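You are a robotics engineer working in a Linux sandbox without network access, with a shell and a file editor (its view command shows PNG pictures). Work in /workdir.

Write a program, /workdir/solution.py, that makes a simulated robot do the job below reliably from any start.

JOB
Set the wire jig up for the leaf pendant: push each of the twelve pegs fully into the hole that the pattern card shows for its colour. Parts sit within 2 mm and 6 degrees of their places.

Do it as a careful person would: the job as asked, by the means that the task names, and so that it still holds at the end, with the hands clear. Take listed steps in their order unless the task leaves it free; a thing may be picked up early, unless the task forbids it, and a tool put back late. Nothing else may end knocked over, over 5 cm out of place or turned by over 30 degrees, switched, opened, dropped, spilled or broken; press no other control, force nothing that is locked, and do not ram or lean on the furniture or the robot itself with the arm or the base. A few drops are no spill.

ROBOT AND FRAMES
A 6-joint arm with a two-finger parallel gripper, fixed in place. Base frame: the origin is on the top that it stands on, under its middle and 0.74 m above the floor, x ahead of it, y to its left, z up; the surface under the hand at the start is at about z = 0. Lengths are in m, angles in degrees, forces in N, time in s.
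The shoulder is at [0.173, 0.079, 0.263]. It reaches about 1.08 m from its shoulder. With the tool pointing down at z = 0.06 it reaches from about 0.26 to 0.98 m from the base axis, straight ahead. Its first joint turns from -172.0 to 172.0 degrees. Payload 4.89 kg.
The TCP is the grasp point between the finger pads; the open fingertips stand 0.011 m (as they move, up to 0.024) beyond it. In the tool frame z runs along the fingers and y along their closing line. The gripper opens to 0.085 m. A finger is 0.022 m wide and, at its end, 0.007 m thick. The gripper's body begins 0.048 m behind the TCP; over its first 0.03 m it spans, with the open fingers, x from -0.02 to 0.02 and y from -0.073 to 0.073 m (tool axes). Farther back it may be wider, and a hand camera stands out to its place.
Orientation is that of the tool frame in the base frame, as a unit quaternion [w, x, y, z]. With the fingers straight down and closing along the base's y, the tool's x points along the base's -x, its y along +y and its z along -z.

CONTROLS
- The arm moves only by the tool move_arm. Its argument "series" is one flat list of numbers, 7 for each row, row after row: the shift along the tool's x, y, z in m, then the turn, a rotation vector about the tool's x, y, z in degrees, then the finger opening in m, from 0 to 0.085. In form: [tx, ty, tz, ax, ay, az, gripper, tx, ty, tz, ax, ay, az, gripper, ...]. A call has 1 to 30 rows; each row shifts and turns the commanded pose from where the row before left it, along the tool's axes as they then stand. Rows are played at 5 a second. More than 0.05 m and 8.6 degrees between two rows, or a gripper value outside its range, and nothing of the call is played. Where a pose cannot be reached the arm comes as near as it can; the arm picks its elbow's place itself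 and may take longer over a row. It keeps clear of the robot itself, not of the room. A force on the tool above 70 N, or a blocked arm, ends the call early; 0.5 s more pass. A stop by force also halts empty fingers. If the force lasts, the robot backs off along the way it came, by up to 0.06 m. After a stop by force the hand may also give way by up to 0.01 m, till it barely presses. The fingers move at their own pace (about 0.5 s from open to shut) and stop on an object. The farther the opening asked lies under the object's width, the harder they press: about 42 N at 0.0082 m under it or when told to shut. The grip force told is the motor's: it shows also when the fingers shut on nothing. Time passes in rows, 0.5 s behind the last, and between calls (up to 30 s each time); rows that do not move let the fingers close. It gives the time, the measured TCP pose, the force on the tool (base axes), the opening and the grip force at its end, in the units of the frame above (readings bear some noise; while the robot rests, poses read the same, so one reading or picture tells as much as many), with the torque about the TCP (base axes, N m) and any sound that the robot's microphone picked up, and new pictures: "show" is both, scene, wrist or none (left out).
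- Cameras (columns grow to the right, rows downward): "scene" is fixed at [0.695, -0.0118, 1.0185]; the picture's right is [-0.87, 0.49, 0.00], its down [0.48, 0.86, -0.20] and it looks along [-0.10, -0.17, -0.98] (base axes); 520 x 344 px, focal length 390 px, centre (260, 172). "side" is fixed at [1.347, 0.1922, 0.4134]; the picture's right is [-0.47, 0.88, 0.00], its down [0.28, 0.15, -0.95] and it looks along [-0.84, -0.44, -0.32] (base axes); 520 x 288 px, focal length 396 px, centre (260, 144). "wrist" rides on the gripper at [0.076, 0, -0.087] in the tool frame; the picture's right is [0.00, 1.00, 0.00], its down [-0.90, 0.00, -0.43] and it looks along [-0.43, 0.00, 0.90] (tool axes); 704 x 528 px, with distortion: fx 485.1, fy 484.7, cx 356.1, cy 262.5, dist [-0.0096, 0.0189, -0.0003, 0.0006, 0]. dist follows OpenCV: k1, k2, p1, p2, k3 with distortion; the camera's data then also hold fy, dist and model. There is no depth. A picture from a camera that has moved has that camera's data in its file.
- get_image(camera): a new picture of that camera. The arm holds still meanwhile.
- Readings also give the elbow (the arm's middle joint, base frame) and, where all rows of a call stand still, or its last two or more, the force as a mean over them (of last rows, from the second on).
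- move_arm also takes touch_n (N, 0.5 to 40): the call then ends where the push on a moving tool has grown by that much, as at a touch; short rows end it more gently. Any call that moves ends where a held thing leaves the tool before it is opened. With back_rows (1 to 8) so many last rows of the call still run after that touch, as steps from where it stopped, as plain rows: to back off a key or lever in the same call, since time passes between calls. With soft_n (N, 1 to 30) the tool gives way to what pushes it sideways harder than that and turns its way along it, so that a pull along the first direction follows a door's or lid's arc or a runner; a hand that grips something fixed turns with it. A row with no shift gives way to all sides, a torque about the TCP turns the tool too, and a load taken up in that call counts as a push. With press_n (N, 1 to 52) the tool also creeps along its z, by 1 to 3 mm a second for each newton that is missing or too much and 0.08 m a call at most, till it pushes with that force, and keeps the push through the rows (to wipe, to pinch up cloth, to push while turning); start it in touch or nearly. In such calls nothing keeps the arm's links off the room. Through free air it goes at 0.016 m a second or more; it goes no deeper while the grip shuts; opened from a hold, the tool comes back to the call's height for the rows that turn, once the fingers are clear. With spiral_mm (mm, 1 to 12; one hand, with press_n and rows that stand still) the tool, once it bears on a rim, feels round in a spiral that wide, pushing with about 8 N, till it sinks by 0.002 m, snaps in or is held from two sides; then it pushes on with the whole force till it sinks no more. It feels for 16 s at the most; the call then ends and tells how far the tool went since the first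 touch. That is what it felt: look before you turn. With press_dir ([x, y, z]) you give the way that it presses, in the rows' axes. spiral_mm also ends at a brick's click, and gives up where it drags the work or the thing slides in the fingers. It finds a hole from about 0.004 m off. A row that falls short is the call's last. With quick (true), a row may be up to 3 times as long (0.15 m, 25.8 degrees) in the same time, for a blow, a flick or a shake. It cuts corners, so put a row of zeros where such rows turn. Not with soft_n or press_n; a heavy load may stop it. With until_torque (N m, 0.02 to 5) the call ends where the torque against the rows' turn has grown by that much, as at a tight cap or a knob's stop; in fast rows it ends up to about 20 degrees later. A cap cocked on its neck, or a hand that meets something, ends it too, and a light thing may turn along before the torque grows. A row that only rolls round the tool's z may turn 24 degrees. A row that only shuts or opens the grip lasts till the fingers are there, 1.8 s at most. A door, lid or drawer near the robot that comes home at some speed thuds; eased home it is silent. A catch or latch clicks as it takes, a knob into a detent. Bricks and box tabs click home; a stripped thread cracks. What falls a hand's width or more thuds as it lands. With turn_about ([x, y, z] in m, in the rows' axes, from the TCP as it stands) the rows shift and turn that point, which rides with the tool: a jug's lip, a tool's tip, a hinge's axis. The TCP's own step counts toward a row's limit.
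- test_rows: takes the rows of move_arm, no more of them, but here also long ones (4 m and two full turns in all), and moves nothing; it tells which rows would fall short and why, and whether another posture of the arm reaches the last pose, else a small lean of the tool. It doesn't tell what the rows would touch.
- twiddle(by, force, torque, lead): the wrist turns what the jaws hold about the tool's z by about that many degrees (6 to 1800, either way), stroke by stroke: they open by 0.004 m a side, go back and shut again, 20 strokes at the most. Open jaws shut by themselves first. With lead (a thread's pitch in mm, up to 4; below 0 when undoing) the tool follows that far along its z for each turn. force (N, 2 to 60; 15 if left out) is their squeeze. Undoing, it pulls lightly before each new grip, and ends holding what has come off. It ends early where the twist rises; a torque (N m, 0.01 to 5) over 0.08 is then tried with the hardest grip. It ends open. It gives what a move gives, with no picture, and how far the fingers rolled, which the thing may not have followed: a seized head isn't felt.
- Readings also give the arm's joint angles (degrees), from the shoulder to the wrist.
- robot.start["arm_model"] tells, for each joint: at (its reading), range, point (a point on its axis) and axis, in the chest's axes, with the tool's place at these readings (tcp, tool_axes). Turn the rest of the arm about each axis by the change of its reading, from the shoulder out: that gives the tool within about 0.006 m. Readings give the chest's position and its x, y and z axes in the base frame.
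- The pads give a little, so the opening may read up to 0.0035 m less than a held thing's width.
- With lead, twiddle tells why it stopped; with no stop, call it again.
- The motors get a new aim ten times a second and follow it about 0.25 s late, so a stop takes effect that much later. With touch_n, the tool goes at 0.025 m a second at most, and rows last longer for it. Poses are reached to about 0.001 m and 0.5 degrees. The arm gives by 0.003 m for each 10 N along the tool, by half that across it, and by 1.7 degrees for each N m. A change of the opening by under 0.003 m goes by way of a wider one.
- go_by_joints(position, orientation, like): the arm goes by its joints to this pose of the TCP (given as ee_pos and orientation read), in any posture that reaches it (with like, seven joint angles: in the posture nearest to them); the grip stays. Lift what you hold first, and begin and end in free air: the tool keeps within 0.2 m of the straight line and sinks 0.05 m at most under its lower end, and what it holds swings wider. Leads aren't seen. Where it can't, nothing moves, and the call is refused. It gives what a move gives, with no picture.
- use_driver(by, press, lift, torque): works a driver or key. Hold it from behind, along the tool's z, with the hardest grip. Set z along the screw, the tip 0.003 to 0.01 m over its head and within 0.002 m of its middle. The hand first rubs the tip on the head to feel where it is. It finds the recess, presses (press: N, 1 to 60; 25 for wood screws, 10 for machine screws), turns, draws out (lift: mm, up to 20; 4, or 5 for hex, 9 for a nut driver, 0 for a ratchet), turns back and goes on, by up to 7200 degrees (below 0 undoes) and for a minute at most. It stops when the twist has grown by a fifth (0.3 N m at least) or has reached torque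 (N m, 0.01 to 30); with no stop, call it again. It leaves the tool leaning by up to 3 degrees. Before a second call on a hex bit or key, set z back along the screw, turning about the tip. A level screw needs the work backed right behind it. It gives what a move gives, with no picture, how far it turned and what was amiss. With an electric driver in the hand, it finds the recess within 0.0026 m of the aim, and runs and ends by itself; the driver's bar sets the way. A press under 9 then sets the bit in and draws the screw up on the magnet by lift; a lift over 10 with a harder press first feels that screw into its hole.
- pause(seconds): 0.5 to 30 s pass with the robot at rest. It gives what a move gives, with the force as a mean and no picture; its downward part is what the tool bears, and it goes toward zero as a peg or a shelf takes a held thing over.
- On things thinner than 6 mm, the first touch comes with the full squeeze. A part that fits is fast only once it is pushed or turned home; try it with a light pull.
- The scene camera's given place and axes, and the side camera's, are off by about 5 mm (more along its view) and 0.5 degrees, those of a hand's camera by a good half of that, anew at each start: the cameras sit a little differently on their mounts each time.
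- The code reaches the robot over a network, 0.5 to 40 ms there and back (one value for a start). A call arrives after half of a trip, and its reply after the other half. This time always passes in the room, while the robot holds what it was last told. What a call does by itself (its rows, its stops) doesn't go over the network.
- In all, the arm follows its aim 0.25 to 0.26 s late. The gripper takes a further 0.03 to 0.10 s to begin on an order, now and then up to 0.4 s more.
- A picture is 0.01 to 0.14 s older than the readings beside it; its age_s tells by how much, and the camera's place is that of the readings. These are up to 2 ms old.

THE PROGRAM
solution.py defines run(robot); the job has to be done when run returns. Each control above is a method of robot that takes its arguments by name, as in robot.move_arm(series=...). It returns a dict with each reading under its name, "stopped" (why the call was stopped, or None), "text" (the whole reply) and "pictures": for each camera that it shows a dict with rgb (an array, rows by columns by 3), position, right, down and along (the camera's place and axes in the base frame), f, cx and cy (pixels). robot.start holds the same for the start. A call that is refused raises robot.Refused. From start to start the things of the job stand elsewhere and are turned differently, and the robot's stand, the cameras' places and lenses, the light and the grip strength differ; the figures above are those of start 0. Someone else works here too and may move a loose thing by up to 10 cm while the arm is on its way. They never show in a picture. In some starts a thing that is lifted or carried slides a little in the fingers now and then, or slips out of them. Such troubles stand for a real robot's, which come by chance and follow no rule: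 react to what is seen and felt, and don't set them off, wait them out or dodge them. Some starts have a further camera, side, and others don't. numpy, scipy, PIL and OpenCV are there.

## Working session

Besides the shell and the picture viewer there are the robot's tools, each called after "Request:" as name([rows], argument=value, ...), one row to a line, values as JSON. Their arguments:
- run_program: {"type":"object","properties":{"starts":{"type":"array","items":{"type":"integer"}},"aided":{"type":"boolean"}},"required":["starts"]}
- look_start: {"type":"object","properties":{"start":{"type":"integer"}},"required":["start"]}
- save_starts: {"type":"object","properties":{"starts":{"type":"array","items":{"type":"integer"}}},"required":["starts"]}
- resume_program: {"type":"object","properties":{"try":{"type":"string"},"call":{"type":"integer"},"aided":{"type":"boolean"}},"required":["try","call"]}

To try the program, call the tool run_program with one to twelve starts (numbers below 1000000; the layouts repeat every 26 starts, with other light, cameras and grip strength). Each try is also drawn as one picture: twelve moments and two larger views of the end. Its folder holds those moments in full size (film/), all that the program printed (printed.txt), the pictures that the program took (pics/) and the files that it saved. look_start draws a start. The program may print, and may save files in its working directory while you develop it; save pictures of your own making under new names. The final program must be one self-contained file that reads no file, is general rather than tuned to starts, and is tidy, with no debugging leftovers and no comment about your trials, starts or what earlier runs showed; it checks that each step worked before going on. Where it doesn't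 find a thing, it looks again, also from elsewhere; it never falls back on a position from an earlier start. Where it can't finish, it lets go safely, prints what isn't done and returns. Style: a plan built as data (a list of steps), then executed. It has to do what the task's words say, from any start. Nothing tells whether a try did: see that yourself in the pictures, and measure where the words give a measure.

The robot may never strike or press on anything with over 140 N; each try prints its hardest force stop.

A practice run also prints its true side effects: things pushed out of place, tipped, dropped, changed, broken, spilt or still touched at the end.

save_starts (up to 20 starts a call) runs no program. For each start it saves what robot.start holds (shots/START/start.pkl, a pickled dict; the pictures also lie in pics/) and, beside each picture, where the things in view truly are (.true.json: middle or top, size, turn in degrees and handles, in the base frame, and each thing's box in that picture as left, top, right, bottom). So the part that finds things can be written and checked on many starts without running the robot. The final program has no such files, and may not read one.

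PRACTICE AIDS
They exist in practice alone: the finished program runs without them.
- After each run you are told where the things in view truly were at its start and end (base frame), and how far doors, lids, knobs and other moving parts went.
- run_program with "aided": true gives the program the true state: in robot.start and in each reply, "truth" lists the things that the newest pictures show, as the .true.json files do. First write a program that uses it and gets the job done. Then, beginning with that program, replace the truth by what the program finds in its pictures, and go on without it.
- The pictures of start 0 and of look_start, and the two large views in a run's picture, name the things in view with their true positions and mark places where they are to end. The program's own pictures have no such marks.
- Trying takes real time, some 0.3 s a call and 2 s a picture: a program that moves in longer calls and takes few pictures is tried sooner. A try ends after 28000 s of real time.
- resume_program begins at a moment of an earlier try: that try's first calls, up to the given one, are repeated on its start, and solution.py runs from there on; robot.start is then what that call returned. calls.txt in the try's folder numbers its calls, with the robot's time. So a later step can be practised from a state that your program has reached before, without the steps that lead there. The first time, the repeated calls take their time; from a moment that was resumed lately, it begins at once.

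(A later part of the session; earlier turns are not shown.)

```bash
cd /workdir && cat build.sh && wc -l src/*.py trace.py && cat src/10_core.py src/20_solids.py src/30_view.py
```

```text
#!/bin/bash
cd /workdir
if [ "$1" = final ]; then cat src/[0-9]*.py > solution.py; else cat src/[0-9]*.py trace.py > solution.py; fi
python3 -c "import ast;ast.parse(open('/workdir/solution.py').read())" && wc -l solution.py
  183 src/10_core.py
  142 src/20_solids.py
  147 src/30_view.py
   87 src/40_jig.py
  102 src/45_things.py
  152 src/50_pegs.py
   70 src/55_table.py
  278 src/60_plan.py
   72 src/70_arm.py
  309 src/80_job.py
   53 src/90_run.py
   81 trace.py
 1676 total
"""Sets a wire jig up: every peg goes into the hole that the pattern card shows for its colour.

The hand camera is calibrated on the jig's grid of holes, the card is read, and a plan is made
with one step for each marked hole. A step finds a peg of the right colour, turns it pin-down
by regrasping if need be, pushes it home and checks it.

Lengths are in metres and angles in degrees. A tool pose is a position and a rotation matrix.
"""
import copy
import itertools
from dataclasses import dataclass, field, replace
from functools import cached_property

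import cv2
import numpy as np
from scipy.optimize import least_squares
from scipy.spatial import KDTree
from scipy.spatial.transform import Rotation

MM = 0.001
UP = np.array([0.0, 0.0, 1.0])

# Pegs: a coloured head on a steel pin.
PEG_COUNT = 12
HEAD_RADIUS = {"green": 15 * MM, "blue": 11 * MM, "red": 8 * MM, "yellow": 6 * MM}
HEAD_HALF, ROUNDING = 10 * MM, 0.3 * MM
PIN_LENGTH, PIN_RADIUS = 11 * MM, 2.5 * MM

# The jig. Its frame lies on the table under the middle hole, x along the letters, y along the numbers.
COLUMNS, ROWS, PITCH = "ABCDEFGHJKL", 9, 16 * MM
PLATE_TOP, BOARD_TOP = 27 * MM, 16 * MM
PLATE = np.array([[-105, -90], [95, 80]]) * MM
BOARD = np.array([[-120, -92], [110, 82]]) * MM
LABEL_STRIPS = np.array([[[-103, -72], [-90, 72]], [[-88, -88], [88, -75]]]) * MM
GRID = np.array([(i - len(COLUMNS) // 2, j - ROWS // 2) for j in range(ROWS) for i in range(len(COLUMNS))])
HOLE_NAMES = [f"{letter}{j + 1}" for j in range(ROWS) for letter in COLUMNS]

# The other things on the table.
HOLDER = np.array([90, 150, 22]) * MM
HOLDER_HOLES = np.array([(x, y, 22) for x in (-24, 24) for y in (-50, 0, 50)]) * MM
HOLDER_TOP = np.array([(x, y, 1) for x in np.linspace(-0.45, 0.45, 7) for y in np.linspace(-0.47, 0.47, 11)]) * HOLDER
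REEL_RADIUS, REEL_TOP = 28 * MM, 30 * MM
CARD_LENGTH = 0.31

# The gripper, and the room that it is given.
FULL_OPENING, PAD_HALF = 85 * MM, 11 * MM
GRASP_PLAY = np.array([13, 9, 6]) * MM
RELEASE, PUSH_ROOM, HOVER = 8 * MM, 2 * MM, 60 * MM
STEEPEST = 56
SKEWS = (0, 10, 20, 90, 80, 30, 70, 40, 60, 50)
PUSH = 10
ROUNDS = 4

# The hand camera on its mount, in the tool frame.
CAMERA_PLACE = np.array([76.4, 0.0, -86.4]) * MM
CAMERA_AXES = Rotation.from_euler("zy", [90, -25.5], degrees=True).as_matrix()


class Trouble(Exception):
    """Something did not go as planned."""


# ---------------------------------------------------------------- geometry

def unit(v):
    return v / np.maximum(np.linalg.norm(v, axis=-1, keepdims=True), 1e-12)


def dot(a, b):
    return np.sum(a * b, axis=-1)


def norm(v):
    return np.sqrt(dot(v, v))


def angle(a, b):
    return np.degrees(np.arccos(np.clip(dot(unit(a), unit(b)), -1, 1)))


def heading(degrees):
    t = np.radians(degrees)
    return np.stack([np.cos(t), np.sin(t), np.zeros_like(t)], -1)


def turn(axis, degrees):
    return Rotation.from_rotvec(unit(np.asarray(axis, float)) * np.radians(degrees)).as_matrix()


def apply(rotation, v):
    return np.einsum("...ij,...j->...i", rotation, v)


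def combinations(*values):
    """Every combination of the values, as one flat array for each list."""
    return [a.ravel() for a in np.meshgrid(*values, indexing="ij")]


@dataclass
class Frame:
    origin: np.ndarray
    axes: np.ndarray

    @classmethod
    def level(cls, x, y, yaw):
        return cls(np.array([x, y, 0.0]), turn(UP, yaw))

    @property
    def yaw(self):
        return np.degrees(np.arctan2(self.axes[1, 0], self.axes[0, 0]))

    def world(self, local):
        return self.origin + np.asarray(local) @ self.axes.T

    def local(self, world):
        return (world - self.origin) @ self.axes


BASE = Frame(np.zeros(3), np.eye(3))


def hole_places(jig):
    return jig.world(np.c_[GRID * PITCH, np.full(len(GRID), PLATE_TOP)])


class Kinematics:
    """Closed-form joint angles of the arm, in the elbow-up posture that it starts in."""

    def __init__(self, start):
        model, chest = start["arm_model"], np.array(start["chest position"])
        points, tcp = np.array(model["point"]) + chest, np.array(model["tcp"]) + chest
        across, along = np.array(model["axis"][1]), np.array(model["tool_axes"][2])
        self.base = points[0]
        self.hand = (tcp - points[5]) @ along
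        wrist = tcp - self.hand * along
        self.offset = (wrist - self.base) @ across
        plane = np.array([np.cross(across, UP), UP])
        chain = (np.array([points[1], points[3], points[4], wrist]) - self.base) @ plane.T
        self.shoulder = chain[0]
        self.upper, self.fore, self.link = norm(np.diff(chain, axis=0))
        self.ranges = np.delete(np.array(model["range"]), 2, axis=0)

    def wrist(self, position, along):
        """The wrist centre, the axis of the arm's hinges and the axis of the fifth joint."""
        centre = position - self.hand * along
        d = centre - self.base
        swing = np.arctan2(d[..., 1], d[..., 0]) - np.arcsin(np.clip(self.offset / norm(d[..., :2]), -1, 1))
        across = heading(np.degrees(swing) + 90)
        return centre, across, unit(np.cross(across, along))

    def joints(self, position, rotation):
        along, side = rotation[..., 2], rotation[..., 0]
        centre, across, fifth = self.wrist(position, along)
        out = np.cross(across, UP)
        reach = centre + self.link * fifth - self.base
        dx, dz = dot(reach, out) - self.shoulder[0], reach[..., 2] - self.shoulder[1]
        bend = (dx ** 2 + dz ** 2 - self.upper ** 2 - self.fore ** 2) / (2 * self.upper * self.fore)
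        elbow = np.arccos(np.clip(bend, -1, 1))
        lift = np.arctan2(dx, dz) - np.arctan2(self.fore * np.sin(elbow), self.upper + self.fore * np.cos(elbow))
        pitch = lift + elbow - np.arctan2(-dot(fifth, out), -fifth[..., 2]) + np.pi / 2
        roll = np.arctan2(dot(np.cross(fifth, side), along), dot(fifth, side))
        return np.degrees(np.stack([np.arctan2(out[..., 1], out[..., 0]), lift, elbow, pitch,
                                    np.arccos(np.clip(dot(across, along), -1, 1)), roll], -1))

    def reaches(self, position, rotation, slack=0.0):
        q = self.joints(position, rotation)
        margin = np.array([5, 5, 8, 5, 5, 10]) + slack
        inside = ((q > self.ranges[:, 0] + margin) & (q < self.ranges[:, 1] - margin)).all(-1)
        inside &= norm((position - self.base)[..., :2]) > 0.28
        return inside & (np.abs(q[..., 4] - 90) < 62) & (q[..., 2] < 150) & (q[..., 0] > -104 + slack)

    def orient(self, position, along, roll):
        """The tool's rotation that has the fingers along a direction and the last joint at roll."""
        fifth, t = self.wrist(position, along)[2], np.radians(roll)[..., None]
        side = fifth * np.cos(t) + np.cross(along, fifth) * np.sin(t)
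        return np.stack([side, np.cross(along, side), along], -1)

    def between(self, start, goal, share):
        """Poses on the straight way from start to goal; the last joint never passes its stop."""
        t = np.asarray(share)[:, None]
        position = (1 - t) * start[0] + t * goal[0]
        roll = (1 - t[:, 0]) * self.joints(*start)[5] + t[:, 0] * self.joints(*goal)[5]
        return position, self.orient(position, unit((1 - t) * start[1][:, 2] + t * goal[1][:, 2]), roll)


# ---------------------------------------------------------------- solids

@dataclass
class Box:
    frame: Frame
    half: np.ndarray

    @classmethod
    def spanning(cls, frame, low, high):
        low, high = np.asarray(low, float), np.asarray(high, float)
        return cls(Frame(frame.world((low + high) / 2), frame.axes), (high - low) / 2)

    def distance(self, points):
        outside = np.abs(self.frame.local(points)) - self.half
        return norm(np.maximum(outside, 0)) + np.minimum(outside.max(-1), 0)

    def hides(self, eye, points):
        start, way = self.frame.local(eye), (points - eye) @ self.frame.axes
        way = np.where(np.abs(way) < 1e-9, 1e-9, way)
        a, b = (-self.half - start) / way, (self.half - start) / way
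        enter, leave = np.minimum(a, b).max(-1), np.maximum(a, b).min(-1)
        return (enter < leave) & (enter < 1) & (leave > 0)


def cylinder_distance(points, centre, axis, radius, half):
    offset = points - centre
    along = dot(offset, axis)
    a, b = np.abs(along) - half, np.sqrt(np.maximum(dot(offset, offset) - along ** 2, 0)) - radius
    return np.hypot(np.maximum(a, 0), np.maximum(b, 0)) + np.minimum(np.maximum(a, b), 0)


@dataclass
class Drum:
    """An upright cylinder."""
    centre: np.ndarray
    radius: float
    half: float

    def distance(self, points):
        return cylinder_distance(points, self.centre, UP, self.radius, self.half)


@dataclass(eq=False)
class Peg:
    """centre is the middle of the head; axis points from the head to the pin."""
    colour: str
    centre: np.ndarray
    axis: np.ndarray
    misfit: float = 0.0
    support: float = 0.0
    pin_known: bool = True

    @property
    def radius(self):
        return HEAD_RADIUS[self.colour]

    @property
    def tip(self):
        return self.centre + (HEAD_HALF + PIN_LENGTH) * self.axis

    @property
    def tilt(self):
        return angle(self.axis, -UP)

    @property
    def lowest(self):
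        rim = self.centre[2] - HEAD_HALF * abs(self.axis[2]) - self.radius * norm(self.axis[:2])
        return min(rim, self.tip[2] - PIN_RADIUS * norm(self.axis[:2]))

    def distance(self, points):
        pin = self.centre + (HEAD_HALF + PIN_LENGTH / 2) * self.axis
        return np.minimum(cylinder_distance(points, self.centre, self.axis, self.radius, HEAD_HALF),
                          cylinder_distance(points, pin, self.axis, PIN_RADIUS, PIN_LENGTH / 2))

    def hides(self, eye, points):
        way = unit(points - eye)
        closest = np.minimum(dot(self.centre - eye, way), norm(points - eye))
        probes = eye[..., None, :] + way[..., None, :] * (closest[..., None] + np.linspace(-12, 0, 4) * MM)[..., None]
        return (cylinder_distance(probes, self.centre, self.axis, self.radius, HEAD_HALF) < 0.5 * MM).any(-1)

    def seen_from(self, frame):
        return replace(self, centre=frame.local(self.centre), axis=self.axis @ frame.axes)

    def placed_by(self, frame):
        return replace(self, centre=frame.world(self.centre), axis=frame.axes @ self.axis)


def fingertip(opening):
    """How far the fingertips stand beyond the TCP."""
    return np.interp(opening / MM, [12, 20, 30, 40, 60, 85], [24.3, 24.1, 23.4, 22.7, 18.9, 10.9]) * MM


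def finger_points(opening):
    """Points on the outside of both fingers, in the tool frame, each with its radius."""
    gap, tip = opening / MM / 2, fingertip(opening) / MM
    pad = [(x, gap + y, tip - z, 0) for x in (-11, -5.5, 0, 5.5, 11) for y in (0, 3.5, 7) for z in (0, 5, 10, 16, 23, 30, 37)
           if abs(x) == 11 or y == 0 or z == 0]
    back = [(x * (8 + 6 * t), gap + y, tip - 6 - 40 * t, 0) for x in (-1, 0, 1) for t in np.linspace(0, 1, 7)
            for y in np.arange(13.5 + 18.5 * t, 9, -6 if x else -99)]
    links = [(x, y0 + t * (y1 - y0), z0 + t * (z1 - z0), radius)
             for side, y0, z0, y1, z1, radius in [(7, gap + 26, tip - 48, 60, -78, 8), (14, gap + 7, tip - 44, 13, -81, 7)]
             for x in (-side, side) for t in np.linspace(0, 1, 5)]
    one = np.array(pad + back + links) * MM
    return np.vstack([one, one * [1, -1, 1, 1]])


# The palm, the camera with its stalk, the box opposite and the wrist, as spheres in the tool frame.
HAND_SPHERES = np.array([(0, y, -68, 22) for y in (-22, 0, 22)] + [(0, y, -88, 14) for y in (-58, 58)]
                        + [(82, 0, -96, 26), (52, 0, -110, 12), (-43, 0, -100, 31)]
                        + [(0, 0, z, 44) for z in range(-120, -290, -28)]) * MM
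ARM_RADIUS = 58 * MM


def arm_spheres(kinematics, position, rotation):
    """Centres of spheres that cover the wrist's housings and the lower forearm."""
    centre, across, fifth = kinematics.wrist(position, rotation[..., 2])
    hinge = centre + kinematics.link * fifth
    forearm = hinge - kinematics.offset * across
    q = np.radians(kinematics.joints(position, rotation))
    slope = (q[..., 1] + q[..., 2])[..., None]
    back = -np.sin(slope) * np.cross(across, UP) - np.cos(slope) * UP
    return np.stack([(centre + hinge) / 2, hinge, hinge + 0.02 * fifth, (hinge + forearm) / 2, forearm,
                     forearm - 0.02 * across, forearm + 0.08 * back, forearm + 0.16 * back], -2)


def clearance(solids, points, radii=0.0):
    """The least gap between each group of points and the solids."""
    gap = np.full(points.shape[:-2], 1.0)
    if not points.size:
        return gap
    flat = points.reshape(-1, 3)
    low, high = flat.min(0), flat.max(0)
    for solid in solids:
        if solid.distance((low + high) / 2) < norm(high - low) / 2 + np.max(radii) + 0.03:
            gap = np.minimum(gap, (solid.distance(points) - radii).min(-1))
    return gap


def carried(position, rotation, local):
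    return position[..., None, :] + local[..., :3] @ np.swapaxes(rotation, -1, -2)


# ---------------------------------------------------------------- pictures

class View:
    """A picture with its camera."""

    def __init__(self, picture):
        self.rgb = np.asarray(picture["rgb"], np.float32)
        self.size = np.array(self.rgb.shape[1::-1])
        self.focal = np.array([picture["f"], picture.get("fy", picture["f"])])
        self.centre = np.array([picture["cx"], picture["cy"]])
        self.lens = np.asarray(picture.get("dist", np.zeros(5)), float)
        axes = Rotation.from_matrix(np.array([picture["right"], picture["down"], picture["along"]]).T)
        self.given = Frame(np.array(picture["position"], float), axes.as_matrix())
        self.camera = self.given

    def correct(self, mount):
        """Apply the calibrated error of the mount: a shift and a rotation vector in the camera's axes."""
        self.camera = Frame(self.given.world(mount[:3]), self.given.axes @ Rotation.from_rotvec(mount[3:]).as_matrix())

    def project(self, points):
        local = self.camera.local(points)
        x, y = np.moveaxis(np.clip(local[..., :2] / np.maximum(local[..., 2:], 1e-4), -3, 3), -1, 0)
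        k1, k2, p1, p2, k3 = self.lens
        r2 = x * x + y * y
        radial = 1 + r2 * (k1 + r2 * (k2 + r2 * k3))
        return self.centre + self.focal * np.stack([x * radial + 2 * p1 * x * y + p2 * (r2 + 2 * x * x),
                                                    y * radial + 2 * p2 * x * y + p1 * (r2 + 2 * y * y)], -1)

    def rays(self, pixels):
        if not len(pixels):
            return np.zeros((0, 3))
        matrix = np.array([[self.focal[0], 0, self.centre[0]], [0, self.focal[1], self.centre[1]], [0, 0, 1]])
        flat = cv2.undistortPoints(np.asarray(pixels, float).reshape(-1, 1, 2), matrix, self.lens)[:, 0]
        return unit(np.c_[flat, np.ones(len(flat))]) @ self.camera.axes.T

    def at_height(self, pixels, height):
        rays = self.rays(pixels)
        return self.camera.origin + rays * ((height - self.camera.origin[2]) / np.minimum(rays[:, 2], -0.05))[:, None]

    def shows(self, pixels, border=1):
        return ((pixels >= border) & (pixels <= self.size - 1 - border)).all(-1)

    def read(self, image, points, outside=0.0):
        """The image's values where the points appear."""
        pixels = self.project(points).astype(np.float32).reshape(-1, points.shape[-2], 2)
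        values = [cv2.remap(image, part, None, cv2.INTER_LINEAR, borderValue=outside)
                  for part in np.array_split(pixels, 1 + len(pixels) // 30000)]
        return np.concatenate(values).reshape(points.shape[:-1] + image.shape[2:])

    def from_above(self, image, frame, corners, height, step, fill=0):
        """The image as it lies on a level plane; columns run along the frame's x, rows along its y."""
        x, y = np.meshgrid(*(np.arange(low, high, step) for low, high in np.transpose(corners)))
        return self.read(image, frame.world(np.stack([x, y, np.full_like(x, height)], -1)), fill)


@dataclass
class Optics:
    """What calibration found: the mount's error, the colour of white and the table's saturation."""
    mount: np.ndarray
    white: np.ndarray
    table: float = 0.45


class HandView(View):
    """A picture of the calibrated hand camera, sorted into colours."""

    def __init__(self, picture, opening, optics):
        super().__init__(picture)
        self.correct(optics.mount)
        self.opening, self.optics = opening, optics
        self.balanced = cv2.GaussianBlur(self.rgb, (0, 0), 0.8) / optics.white + 4
        rotation = self.given.axes @ CAMERA_AXES.T
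        self.tool = Frame(self.given.origin - rotation @ CAMERA_PLACE, rotation)

    @cached_property
    def saturation(self):
        return 1 - self.balanced.min(-1) / self.balanced.max(-1)

    @cached_property
    def masks(self):
        """Each colour's patches, with their edges halfway between the colour and what is round it."""
        r, g, b = np.moveaxis(self.balanced, -1, 0)
        dull = 1 - self.optics.table
        tests = {"red": (np.maximum(g, b) < 0.5 * r, 0.85 * r - g),
                 "green": (np.maximum(r, b) < 0.82 * g, g - 0.85 * r),
                 "blue": (np.maximum(r, g) < 0.78 * b, b - dull * r),
                 "yellow": ((b < 0.74 * dull * r) & (g > 0.72 * r) & (g < 1.05 * r), dull * r - b)}
        masks = {}
        for colour, (rough, strength) in tests.items():
            rough, strength = (rough & (r + g + b > 45)).astype(np.uint8), np.maximum(strength, 0)
            halfway = (cv2.dilate(strength, np.ones((7, 7))) + cv2.erode(strength, np.ones((7, 7)))) / 2
            masks[colour] = cv2.erode(rough, np.ones((5, 5))) | (cv2.dilate(rough, np.ones((3, 3))) & (strength > halfway))
        return masks

    @cached_property
    def wood(self):
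        """One where brown wood is seen, going by its hue, which glare does not change."""
        r, g, b = np.moveaxis(self.balanced, -1, 0)
        return self.uncovered * ((g - b > 0.25 * (r - b)) & (g - b < 0.57 * (r - b)) & (self.saturation > 0.2))

    @cached_property
    def edges(self):
        """For each colour, the distance in pixels to the edge of its patches; below zero inside."""
        edges = {}
        for colour, mask in self.masks.items():
            inside, outside = (cv2.distanceTransform(m, cv2.DIST_L2, cv2.DIST_MASK_PRECISE) for m in (mask, 1 - mask))
            edges[colour] = cv2.GaussianBlur(np.minimum(outside, 99) - inside + mask - 0.5, (0, 0), 0.8)
        return edges

    @cached_property
    def uncovered(self):
        """One where the fingers do not hide the scene."""
        free = np.ones(self.rgb.shape[:2], np.float32)
        for finger in np.split(self.project(self.tool.world(finger_points(self.opening)[:, :3])), 2):
            cv2.fillConvexPoly(free, cv2.convexHull(finger.astype(np.int32)), 0)
        return cv2.erode(free, np.ones((9, 9)))

    @cached_property
    def open_to(self):
        """For each colour, one where neither a finger nor a peg of another colour can hide it."""
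        return {colour: self.uncovered * (sum(self.masks.values()) == mask) for colour, mask in self.masks.items()}

    def sees(self, points, boxes, colour=None):
        seen = self.read(self.open_to[colour] if colour else self.uncovered, points) > 0.5
        for box in boxes:
            seen &= ~box.hides(self.camera.origin, points)
        return seen

    def in_hand(self):
        """The same picture in the tool's frame, for what lies between the pads."""
        view = copy.copy(self)
        view.camera = Frame(self.tool.local(self.camera.origin), self.tool.axes.T @ self.camera.axes)
        view.open_to = dict.fromkeys(HEAD_RADIUS, np.ones_like(self.uncovered))
        return view


def best_match(image, template, yaws):
    """Score, column, row and yaw at which the turned square template fits the image best."""
    middle, found = (len(template) - 1) / 2, []
    for yaw in yaws:
        matrix = cv2.getRotationMatrix2D((middle, middle), -float(yaw), 1)
        turned = cv2.warpAffine(template, matrix, template.shape, borderMode=cv2.BORDER_REPLICATE)
        _, score, _, place = cv2.minMaxLoc(cv2.matchTemplate(image, turned, cv2.TM_CCOEFF_NORMED))
        found.append((score, place[0] + middle, place[1] + middle, yaw))
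    return max(found)
```

```bash
cd /workdir && cat src/40_jig.py src/45_things.py
```

```text
# ---------------------------------------------------------------- finding the jig

def jig_template(step, half=0.13):
    """How pale the jig looks from above, centred on its middle hole."""
    count = 2 * round(half / step) + 1
    ticks = (np.arange(4 * count) - (4 * count - 1) / 2) * step / 4
    points = np.stack(np.meshgrid(ticks, ticks), -1)
    image = np.full(points.shape[:2], 0.35, np.float32)
    for (low, high), value in [(BOARD, 0.2), (PLATE, 1.0), (LABEL_STRIPS[0], 0.35), (LABEL_STRIPS[1], 0.35)]:
        image[((points > low) & (points < high)).all(-1)] = value
    nearest = np.clip(np.round(points / PITCH), GRID.min(0), GRID.max(0)) * PITCH
    image[norm(points - nearest) < 3 * MM] = 0.3
    return cv2.resize(image, (count, count), interpolation=cv2.INTER_AREA)


def match_jig(view, frame, corners, step, yaws):
    """The jig's frame within a region of a picture, and how well it fits."""
    pale = view.rgb.min(-1)
    image = view.from_above(pale, frame, corners, PLATE_TOP, step, float(np.median(pale)))
    score, column, row, yaw = best_match(image, jig_template(step), yaws)
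    place = frame.world([corners[0][0] + column * step, corners[0][1] + row * step, 0])
    return Frame.level(place[0], place[1], frame.yaw + yaw), score


def search_jig(view):
    """The jig, wherever it stands in the picture and however it is turned."""
    width, height = view.size
    seen = view.at_height([(0, 0), (width, 0), (0, height), (width, height)], PLATE_TOP)[:, :2]
    corners = np.clip([seen.min(0), seen.max(0)], -1.1, 1.1) + [[-0.14], [0.14]]
    return match_jig(view, BASE, corners, 4 * MM, np.arange(0, 360, 3))


def refine_jig(view, jig):
    return match_jig(view, jig, [[-0.165, -0.165], [0.165, 0.165]], 1 * MM, np.arange(-5, 5.1, 0.5))


def dark_spots(view, widest):
    """Centres of the small round spots that are darker than their surroundings."""
    grey = cv2.GaussianBlur(view.rgb.mean(-1), (0, 0), 0.7)
    around = cv2.morphologyEx(grey, cv2.MORPH_CLOSE, cv2.getStructuringElement(cv2.MORPH_ELLIPSE, (widest, widest)))
    _, _, stats, centres = cv2.connectedComponentsWithStats((grey < 0.82 * around).astype(np.uint8))
    width, height, area = stats[:, 2], stats[:, 3], stats[:, 4]
    return centres[(area > 8) & (np.maximum(width, height) < 0.75 * widest) & (area > 0.6 * width * height)]


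def nearest_spots(pixels, spots):
    gaps = norm(pixels[:, None] - spots[None])
    return spots[gaps.argmin(1)], gaps.min(1)


def calibrate(views, guesses):
    """The jig's frame and the camera mount's error that explain the holes in all views."""
    pairs = []
    for view, guess in zip(views, guesses):
        spots = dark_spots(view, 25)
        expected = view.project(hole_places(guess))
        for tolerance in (7, 3, 2):
            seen, gaps = nearest_spots(expected, spots)
            found = gaps < tolerance
            if found.sum() < 40:
                raise Trouble("too few of the jig's holes can be seen")
            warp = cv2.findHomography(expected[found], seen[found], cv2.LMEDS)[0]
            expected = cv2.perspectiveTransform(expected[None], warp)[0]
        pairs.append((view, found, seen[found]))

    def errors(x):
        holes = hole_places(Frame.level(*x[:3]))
        for view in views:
            view.correct(x[3:])
        return np.concatenate([(view.project(holes[found]) - seen).ravel() for view, found, seen in pairs] + [50 * x[3:]])

    first = np.r_[guesses[0].origin[:2], guesses[0].yaw, np.zeros(6)]
    fit = least_squares(errors, first, loss="soft_l1", f_scale=0.5, x_scale=[MM, MM, 0.1] + [MM] * 6)
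    if np.sqrt(np.mean(errors(fit.x) ** 2)) > 1.0:
        raise Trouble("the views of the jig do not agree")
    return Frame.level(*fit.x[:3]), fit.x[3:]


def measure_optics(picture, jig, mount):
    """The plate shows what is white, and the commonest colour round it is the table's."""
    view = HandView(picture, FULL_OPENING, Optics(mount, np.ones(3)))
    white = np.median(view.from_above(view.rgb, jig, PLATE * 0.7, PLATE_TOP, 2 * MM), axis=(0, 1))
    view = HandView(picture, FULL_OPENING, Optics(mount, white / white.mean()))
    r, g, _ = np.moveaxis(view.balanced, -1, 0)
    return Optics(mount, view.optics.white, np.median(view.saturation[(view.saturation > 0.2) & (g > 0.75 * r)]))


# ---------------------------------------------------------------- the card, the holders and the reels

def card_foot(view, jig):
    """The middle, the direction and the width of the line where the card meets the table."""
    corners, step = np.array([[-0.36, PLATE[1, 1] + 20 * MM], [0.36, 0.26]]), 1 * MM
    pale = view.from_above(view.saturation, jig, corners, 0, step, 1.0) < view.optics.table / 2
    pale = cv2.morphologyEx(pale.astype(np.uint8), cv2.MORPH_OPEN, np.ones((9, 9)))
    columns = np.flatnonzero(pale.any(0))
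    edge = corners[0] + np.c_[columns, pale.argmax(0)[columns] - 0.5] * step
    if len(edge) < 200:
        raise Trouble("the card is not in view")
    lines = [np.polyfit(*edge[[i, i + 100]].T, 1) for i in range(0, len(edge) - 100, 5)]
    on_line = max((np.abs(np.polyval(line, edge[:, 0]) - edge[:, 1]) < 1.5 * MM for line in lines), key=np.sum)
    edge = edge[on_line]
    edge = max(np.split(edge, 1 + np.flatnonzero(np.diff(edge[:, 0]) > 45 * MM)), key=len)
    line = np.polyfit(*edge.T, 1)
    left, right = (jig.world([u, np.polyval(line, u), 0]) for u in edge[[0, -1], 0])
    return (left + right) / 2, unit(right - left), norm(right - left)


def read_card(view, jig):
    """The card as a solid, and the colour that it shows for each marked hole."""
    foot, along, width = card_foot(view, jig)
    rays = view.rays(dark_spots(view, 15))
    pitches = np.arange(15, 35, 0.05) * MM

    def lattice(slope):
        """How well the spots form a square lattice if the card stands at this slope."""
        up = turn(along, slope) @ np.cross(UP, along)
        face = Frame(foot, np.stack([along, up, np.cross(along, up)], -1))
        eye, ways = face.local(view.camera.origin), rays @ face.axes
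        spots = (eye - ways * eye[2] / ways[:, 2:])[:, :2]
        waves = np.exp(2j * np.pi * spots / pitches[:, None, None]).mean(1)
        best = np.abs(waves).sum(-1).argmax()
        return np.abs(waves[best]).sum(), face, spots, pitches[best], np.angle(waves[best]) / (2 * np.pi)

    _, face, spots, pitch, phase = max(map(lattice, np.arange(45, 85, 0.5)), key=lambda fit: fit[0])
    nodes = np.round(spots / pitch - phase)
    dots = {tuple(node) for node in nodes[norm(spots / pitch - phase - nodes) < 0.12]}
    middles = np.round(np.median(nodes, axis=0)) + GRID
    counts = np.array([sum(tuple(node) in dots for node in GRID + middle) for middle in middles])
    middle, (second, best) = middles[counts.argmax()], np.sort(counts)[-2:]
    if best < 0.8 * len(GRID) or best - second < 4:
        raise Trouble("the card's grid is not clear")
    ring = face.world(np.c_[(GRID + middle + phase) * pitch, np.zeros(len(GRID))][:, None]
                      + 0.22 * pitch * heading(np.arange(0, 360, 30)))
    pattern = {name: colour for colour, mask in view.masks.items()
               for name, share in zip(HOLE_NAMES, view.read(mask, ring).mean(-1)) if share > 0.6}
    return Box.spanning(face, [-width / 2, 0, -0.15], [width / 2, CARD_LENGTH, 1.5 * MM]), pattern


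def holder_box(frame):
    return Box.spanning(frame, HOLDER * [-0.5, -0.5, 0], HOLDER * [0.5, 0.5, 1])


def wood_share(views, points):
    """In what share of the views each point looks like brown wood, and whether any view shows it."""
    seen = sum(view.read(view.uncovered, points) for view in views)
    return sum(view.read(view.wood, points) for view in views) / np.maximum(seen, 0.1), seen > 0.5


def find_holders(views, jig):
    """The holders in the views, each found by the six holes in its brown top."""
    spots = np.vstack([view.at_height(dark_spots(view, 31), HOLDER[2]) for view in views])
    spots = spots[(np.abs(jig.local(spots)[:, :2] - BOARD.mean(0)) > np.diff(BOARD, axis=0) / 2).any(-1)]
    if len(spots):
        spots = spots[wood_share(views, spots[:, None] + 8 * MM * heading(np.arange(0, 360, 30)))[0].mean(-1) > 0.7]
    if len(spots) < 3:
        return []
    index, hole, yaw = combinations(range(len(spots)), range(3), np.arange(0, 360, 2))
    rotations = Rotation.from_euler("z", yaw, degrees=True).as_matrix()
    origins = spots[index] - apply(rotations, HOLDER_HOLES[hole])
    holes = carried(origins, rotations, HOLDER_HOLES)
    gaps, nearest = KDTree(spots).query(holes)
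    score = np.maximum(1 - (gaps / (4 * MM)) ** 2, 0).sum(-1)
    holders = []
    for i in np.argsort(-score)[:np.sum(score > 3.2)]:
        if any(holder.distance(origins[i]) < HOLDER[0] / 2 - 5 * MM for holder in holders):
            continue
        share, seen = wood_share(views, carried(origins[i], rotations[i], HOLDER_TOP)[None])
        if seen.mean() > 0.9 and share.mean() > 0.75:
            found = gaps[i] < 4 * MM
            fit = least_squares(lambda x: (Frame.level(*x).world(HOLDER_HOLES[found]) - spots[nearest[i, found]]).ravel(),
                                [*origins[i, :2], yaw[i]])
            holders.append(holder_box(Frame.level(*fit.x)))
    return holders


def find_reels(views, card):
    """The wire reels, known by the label inside their coloured rim."""
    centres = []
    for view, colour in itertools.product(views, ("red", "green", "blue")):
        contours, family = cv2.findContours(view.masks[colour], cv2.RETR_CCOMP, cv2.CHAIN_APPROX_NONE)
        for contour, (*_, parent) in zip(contours, family[0] if contours else []):
            label = view.at_height(contour, REEL_TOP)
            centre, radius = label.mean(0), norm(label - label.mean(0))
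            if (parent >= 0 and 0.4 * REEL_RADIUS < radius.min() and radius.max() < 0.9 * REEL_RADIUS
                    and not card.hides(view.camera.origin, centre) and all(norm(centre - c) > REEL_RADIUS for c in centres)):
                centres.append(centre)
    return [Drum(centre * [1, 1, 0.5], REEL_RADIUS + 1 * MM, REEL_TOP / 2) for centre in centres]
```

```bash
cd /workdir && cat src/50_pegs.py src/55_table.py
```

```text
# ---------------------------------------------------------------- finding pegs
# A peg's pose is five numbers: the middle of the head, then the heading and the slope of the axis in radians.

def pose_axis(poses):
    swing, slope = poses[..., 3], poses[..., 4]
    return np.stack([np.cos(swing) * np.cos(slope), np.sin(swing) * np.cos(slope), np.sin(slope)], -1)


def outline(centre, axis, radius, eye):
    """Points round the silhouette of a head: the near rim, the far rim and both sides."""
    radius, half = radius - ROUNDING, HEAD_HALF - ROUNDING
    offset = eye - centre
    along = dot(offset, axis)[..., None]
    toward = offset - along * axis
    spread = np.arccos(np.minimum(radius / np.maximum(norm(toward), 1e-9), 1))[..., None]
    rim, side = np.linspace(-1, 1, 12), np.linspace(-0.6, 0.6, 4)
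    around = np.concatenate([np.pi + (np.pi - spread) * rim, spread * rim, spread + 0 * side, -spread + 0 * side], -1)
    level = np.where(spread > 0, np.r_[np.ones(12), -np.ones(12), side, side], 1) * np.sign(along)
    toward, axis = unit(toward)[..., None, :], axis[..., None, :]
    return (centre[..., None, :] + half * level[..., None] * axis
            + radius * (np.cos(around)[..., None] * toward + np.sin(around)[..., None] * np.cross(axis, toward)))


def edge_gaps(views, colour, centre, axis, boxes=None):
    """How far outside the colour's patches the outlines lie; given the boxes, also which points can be seen."""
    gaps, seen = [], []
    for view in views:
        points = outline(centre, axis, HEAD_RADIUS[colour], view.camera.origin)
        scale = np.abs(view.camera.local(centre)[..., 2:]) / view.focal[0]
        gaps.append(view.read(view.edges[colour], points, 99) * scale)
        if boxes is not None:
            seen.append(view.sees(points, boxes, colour) | (gaps[-1] < -0.5 * MM))
    return np.concatenate(gaps, -1), np.concatenate(seen, -1) if seen else None


def miss(gaps, tolerance=0.8 * MM):
    """Near zero for a point on an edge, near one for a point far from it."""
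    return gaps ** 2 / (gaps ** 2 + tolerance ** 2)


def agreement(views, colour, centre, axis, boxes):
    """The mean miss of the visible outline, and how many whole outlines that is."""
    gaps, seen = edge_gaps(views, colour, centre, axis, boxes)
    return (seen * miss(gaps)).sum(-1) / np.maximum(seen.sum(-1), 1), seen.mean(-1) * len(views)


def fit_poses(views, colour, poses, free, boxes, stiffness=0.0):
    """Move the free parts of many poses at once until their outlines lie on the colour's edges."""
    steps, first = np.array([0.3 * MM] * 3 + [0.02] * 2), poses
    spring = np.ones(5) * stiffness * steps[0] ** 2
    for tolerance in np.array([4, 4, 3, 2, 1.5, 1, 0.8, 0.8]) * MM:
        gaps, seen = edge_gaps(views, colour, poses[:, :3], pose_axis(poses), boxes)
        nudged = poses[:, None] + np.diag(steps)
        slopes = (edge_gaps(views, colour, nudged[..., :3], pose_axis(nudged))[0] - gaps[:, None]) * free[..., None]
        weighted = slopes * (seen * (1 - miss(gaps, tolerance)) ** 2)[:, None]
        normal = weighted @ np.swapaxes(slopes, 1, 2) + np.diag(spring + (0.1 * MM) ** 2)
        pull = weighted @ gaps[..., None] + (spring * (poses - first) / steps)[..., None]
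        poses = poses - steps * np.clip(np.linalg.solve(normal, pull)[..., 0], -12, 12)
    return poses


def refit(views, peg, free, boxes, stiffness=0.0):
    """The peg moved to where the views show it."""
    pose = np.r_[peg.centre, np.arctan2(peg.axis[1], peg.axis[0]), np.arcsin(np.clip(peg.axis[2], -1, 1))]
    poses = fit_poses(views, peg.colour, pose[None], np.array([free]), boxes, stiffness)
    misfit, support = agreement(views, peg.colour, poses[:, :3], pose_axis(poses), boxes)
    return Peg(peg.colour, poses[0, :3], pose_axis(poses)[0], misfit[0], support[0])


def floor_under(points, boxes):
    """The height of the level surface below each point."""
    floor = np.zeros(points.shape[:-1])
    for box in boxes:
        over = (np.abs(box.frame.local(points)) < box.half)[..., :2].all(-1) & (box.frame.axes[2, 2] > 0.99)
        floor = np.where(over, np.maximum(floor, box.frame.origin[2] + box.half[2]), floor)
    return floor


def first_guesses(views, colour, boxes, region):
    """Poses that could cause the colour's patches (standing, lying or leaning), and their free parts."""
    radius, upright = HEAD_RADIUS[colour], [0, -np.pi / 2]
    states = ([(height, *upright, 1, 1, 0, 0, 0) for height in (HEAD_HALF + PIN_LENGTH, HEAD_HALF)]
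              + [(radius, swing, 0, 1, 1, 0, 1, 0) for swing in np.arange(4) * np.pi / 4]
              + [(radius + 8 * MM, swing, -0.7, 1, 1, 1, 1, 1) for swing in np.arange(5) * np.pi / 2.5])
    guesses = {}
    for view in views:
        size = view.focal[0] * radius / view.camera.origin[2]
        depth, pixels = -view.edges[colour] * view.uncovered, []
        while len(pixels) < 80 and depth.max() > 0.4 * size:
            pixels.append(cv2.minMaxLoc(depth)[3])
            cv2.circle(depth, pixels[-1], int(1.3 * size), 0, -1)
        floors = (0, BOARD_TOP, HOLDER[2], PLATE_TOP) if pixels else ()
        for floor, (number, state) in itertools.product(floors, enumerate(states)):
            centres = view.at_height(pixels, floor + state[0])
            possible = region(centres) & view.sees(centres[None], boxes)[0]
            if floor:
                possible &= np.abs(floor_under(centres, boxes) - floor) < 1 * MM
            for other in views:
                inside = other.read(other.edges[colour], centres[None])[0] < 0.4 * size
                possible &= inside | ~other.sees(centres[None], boxes, colour)[0]
            for centre in centres[possible]:
                guesses.setdefault((number, *np.round(centre / (4 * MM))), np.r_[centre, state[1:]])
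    guesses = np.reshape(list(guesses.values()), (-1, 10))
    return guesses[:, :5], guesses[:, 5:]


def pin_contrast(peg, views, boxes):
    """How much greyer or, before white, darker the pin's place is than its sides; None where it is hidden."""
    line = peg.centre + (HEAD_HALF + np.linspace(2.5, 9, 8)[:, None] * MM) * peg.axis
    contrasts = []
    for view in views:
        eye = view.camera.origin
        aside = 4.5 * MM * unit(np.cross(peg.axis, peg.centre - eye))
        points = np.stack([line, line + aside, line - aside])
        saturation, light = view.read(view.saturation, points), view.read(view.balanced.mean(-1), points, 1)
        sides = np.where(saturation[1:] > 0.15, saturation[1:] - saturation[0], 1 - light[0] / light[1:])
        front = line + PIN_RADIUS * unit(eye - line)
        contrasts += list(np.maximum(sides.min(0), 0)[view.sees(front[None], boxes)[0] & ~peg.hides(eye, front)])
    return np.mean(contrasts) if len(contrasts) > 2 else None


def with_pin(peg, views, boxes):
    """The peg with its axis toward the end that has the pin."""
    ends, evidence = [peg, replace(peg, axis=-peg.axis)], []
    for end in ends:
        contrast = pin_contrast(end, views, boxes)
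        impossible = end.tip[2] < -3 * MM or end.lowest > floor_under(end.centre, boxes) + 6 * MM
        evidence.append((0.0 if contrast is None else contrast - 0.06) - impossible)
    return replace(ends[int(np.argmax(evidence))], pin_known=abs(evidence[0] - evidence[1]) > 0.04)


def find_pegs(views, boxes, region, known=()):
    """The pegs within the region that the views show, apart from the known ones."""
    pegs = list(known)
    for colour, radius in HEAD_RADIUS.items():
        poses, free = first_guesses(views, colour, boxes, region)
        if not len(poses):
            continue
        poses = fit_poses(views, colour, poses, free, boxes)
        centres, axes = poses[:, :3], pose_axis(poses)
        misfit, support = agreement(views, colour, centres, axes, boxes)
        merit = support * (1 - 1.4 * misfit - 0.2 * free[:, 2]) * region(centres)
        inside = [view.read(view.edges[colour], centres[None], 99)[0] < 0 for view in views]
        for i in np.argsort(-merit)[:np.sum(merit > 0.25)]:
            sights = [centres[i] + np.arange(-0.08, 0.08, 1 * MM)[:, None] * unit(centres[i] - view.camera.origin)
                      for view, hit in zip(views, inside) if hit[i]]
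            unexplained = any(clearance([peg for peg in pegs if peg.colour == colour], sight) > 2 * MM for sight in sights)
            if unexplained and all(peg.distance(centres[i]) > 0.6 * min(radius, HEAD_HALF) for peg in pegs):
                pegs.append(with_pin(Peg(colour, centres[i], axes[i], misfit[i], support[i]), views, boxes))
    return pegs[len(known):]


# ---------------------------------------------------------------- what is on the table

@dataclass
class Table:
    jig: Frame
    card: Box = None
    holders: list = field(default_factory=list)
    reels: list = field(default_factory=list)
    loose: list = field(default_factory=list)
    seated: dict = field(default_factory=dict)
    bare: list = field(default_factory=list)

    @property
    def boxes(self):
        jig = [Box.spanning(self.jig, [*low, 0], [*high, top]) for (low, high), top in ((PLATE, PLATE_TOP), (BOARD, BOARD_TOP))]
        return jig + self.holders + ([self.card] if self.card else [])

    @property
    def unseen(self):
        """The space behind the jig that no picture has shown to be free."""
        back = PLATE[1, 1] + 0.04
        spans = [((0.43, back), (1, 1), 0.3), ((-1, back), (-0.43, 1), 0.3)] if self.card else [((-1, back), (1, 1), 0.3)]
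        return [Box.spanning(self.jig, [*low, 0], [*high, top]) for low, high, top in spans + [((-1, back + 0.18), (1, 1), 1.5)]]

    def pegs(self, but=None):
        return [peg for peg in self.loose + list(self.seated.values()) if peg is not but]

    def solids(self, but=None):
        return self.boxes + self.unseen + self.reels + self.pegs(but)

    def remove(self, peg):
        self.loose = [other for other in self.loose if other is not peg]
        self.seated = {hole: other for hole, other in self.seated.items() if other is not peg}

    def seat(self, hole, colour):
        """The peg as it stands when it is fully home."""
        return Peg(colour, hole_places(self.jig)[HOLE_NAMES.index(hole)] + HEAD_HALF * UP, -UP)

    def note_holders(self, views):
        found = find_holders(views, self.jig)
        self.holders = found + [old for old in self.holders if not self.gone(old, views)
                                and all(new.distance(old.frame.origin) > 0.04 for new in found)]

    @staticmethod
    def gone(holder, views):
        share, seen = wood_share(views, holder.frame.world(HOLDER_TOP)[None])
        return seen.sum() > 20 and share[seen].mean() < 0.6

    def note_pegs(self, views, centre, reach):
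        """Bring the loose pegs within reach of the centre up to date; gives those that the views show."""
        def region(points):
            return (norm(points - centre) < reach) & (clearance(self.reels, points[:, None]) > 2 * MM)

        def still_there(peg):
            point = peg.centre[None, None]
            lost = [view.sees(point, self.boxes, peg.colour) & (view.read(view.edges[peg.colour], point) > 3) for view in views]
            return not np.any(lost) and all(new.distance(peg.centre) > 3 * MM for new in found)

        found = find_pegs(views, self.boxes, region, list(self.seated.values()))
        self.loose = found + [peg for peg in self.loose if norm(peg.centre - centre) > reach + 0.02 or still_there(peg)]
        return found

    def note_bare_places(self, views):
        """Places before the jig with nothing but table top all round."""
        places = self.jig.world(np.stack(combinations(np.arange(-0.15, 0.16, 0.05), np.arange(-0.27, -0.14, 0.04), [0]), -1))
        rings = places[:, None] + np.vstack([radius * heading(np.arange(0, 360, 20)) for radius in (0.02, 0.05)])
        plain = sum(view.read(view.uncovered * (np.abs(view.saturation - view.optics.table) < 0.1), rings) for view in views)
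        self.bare = list(places[(plain > 0.5).mean(-1) > 0.95]) or self.bare
```

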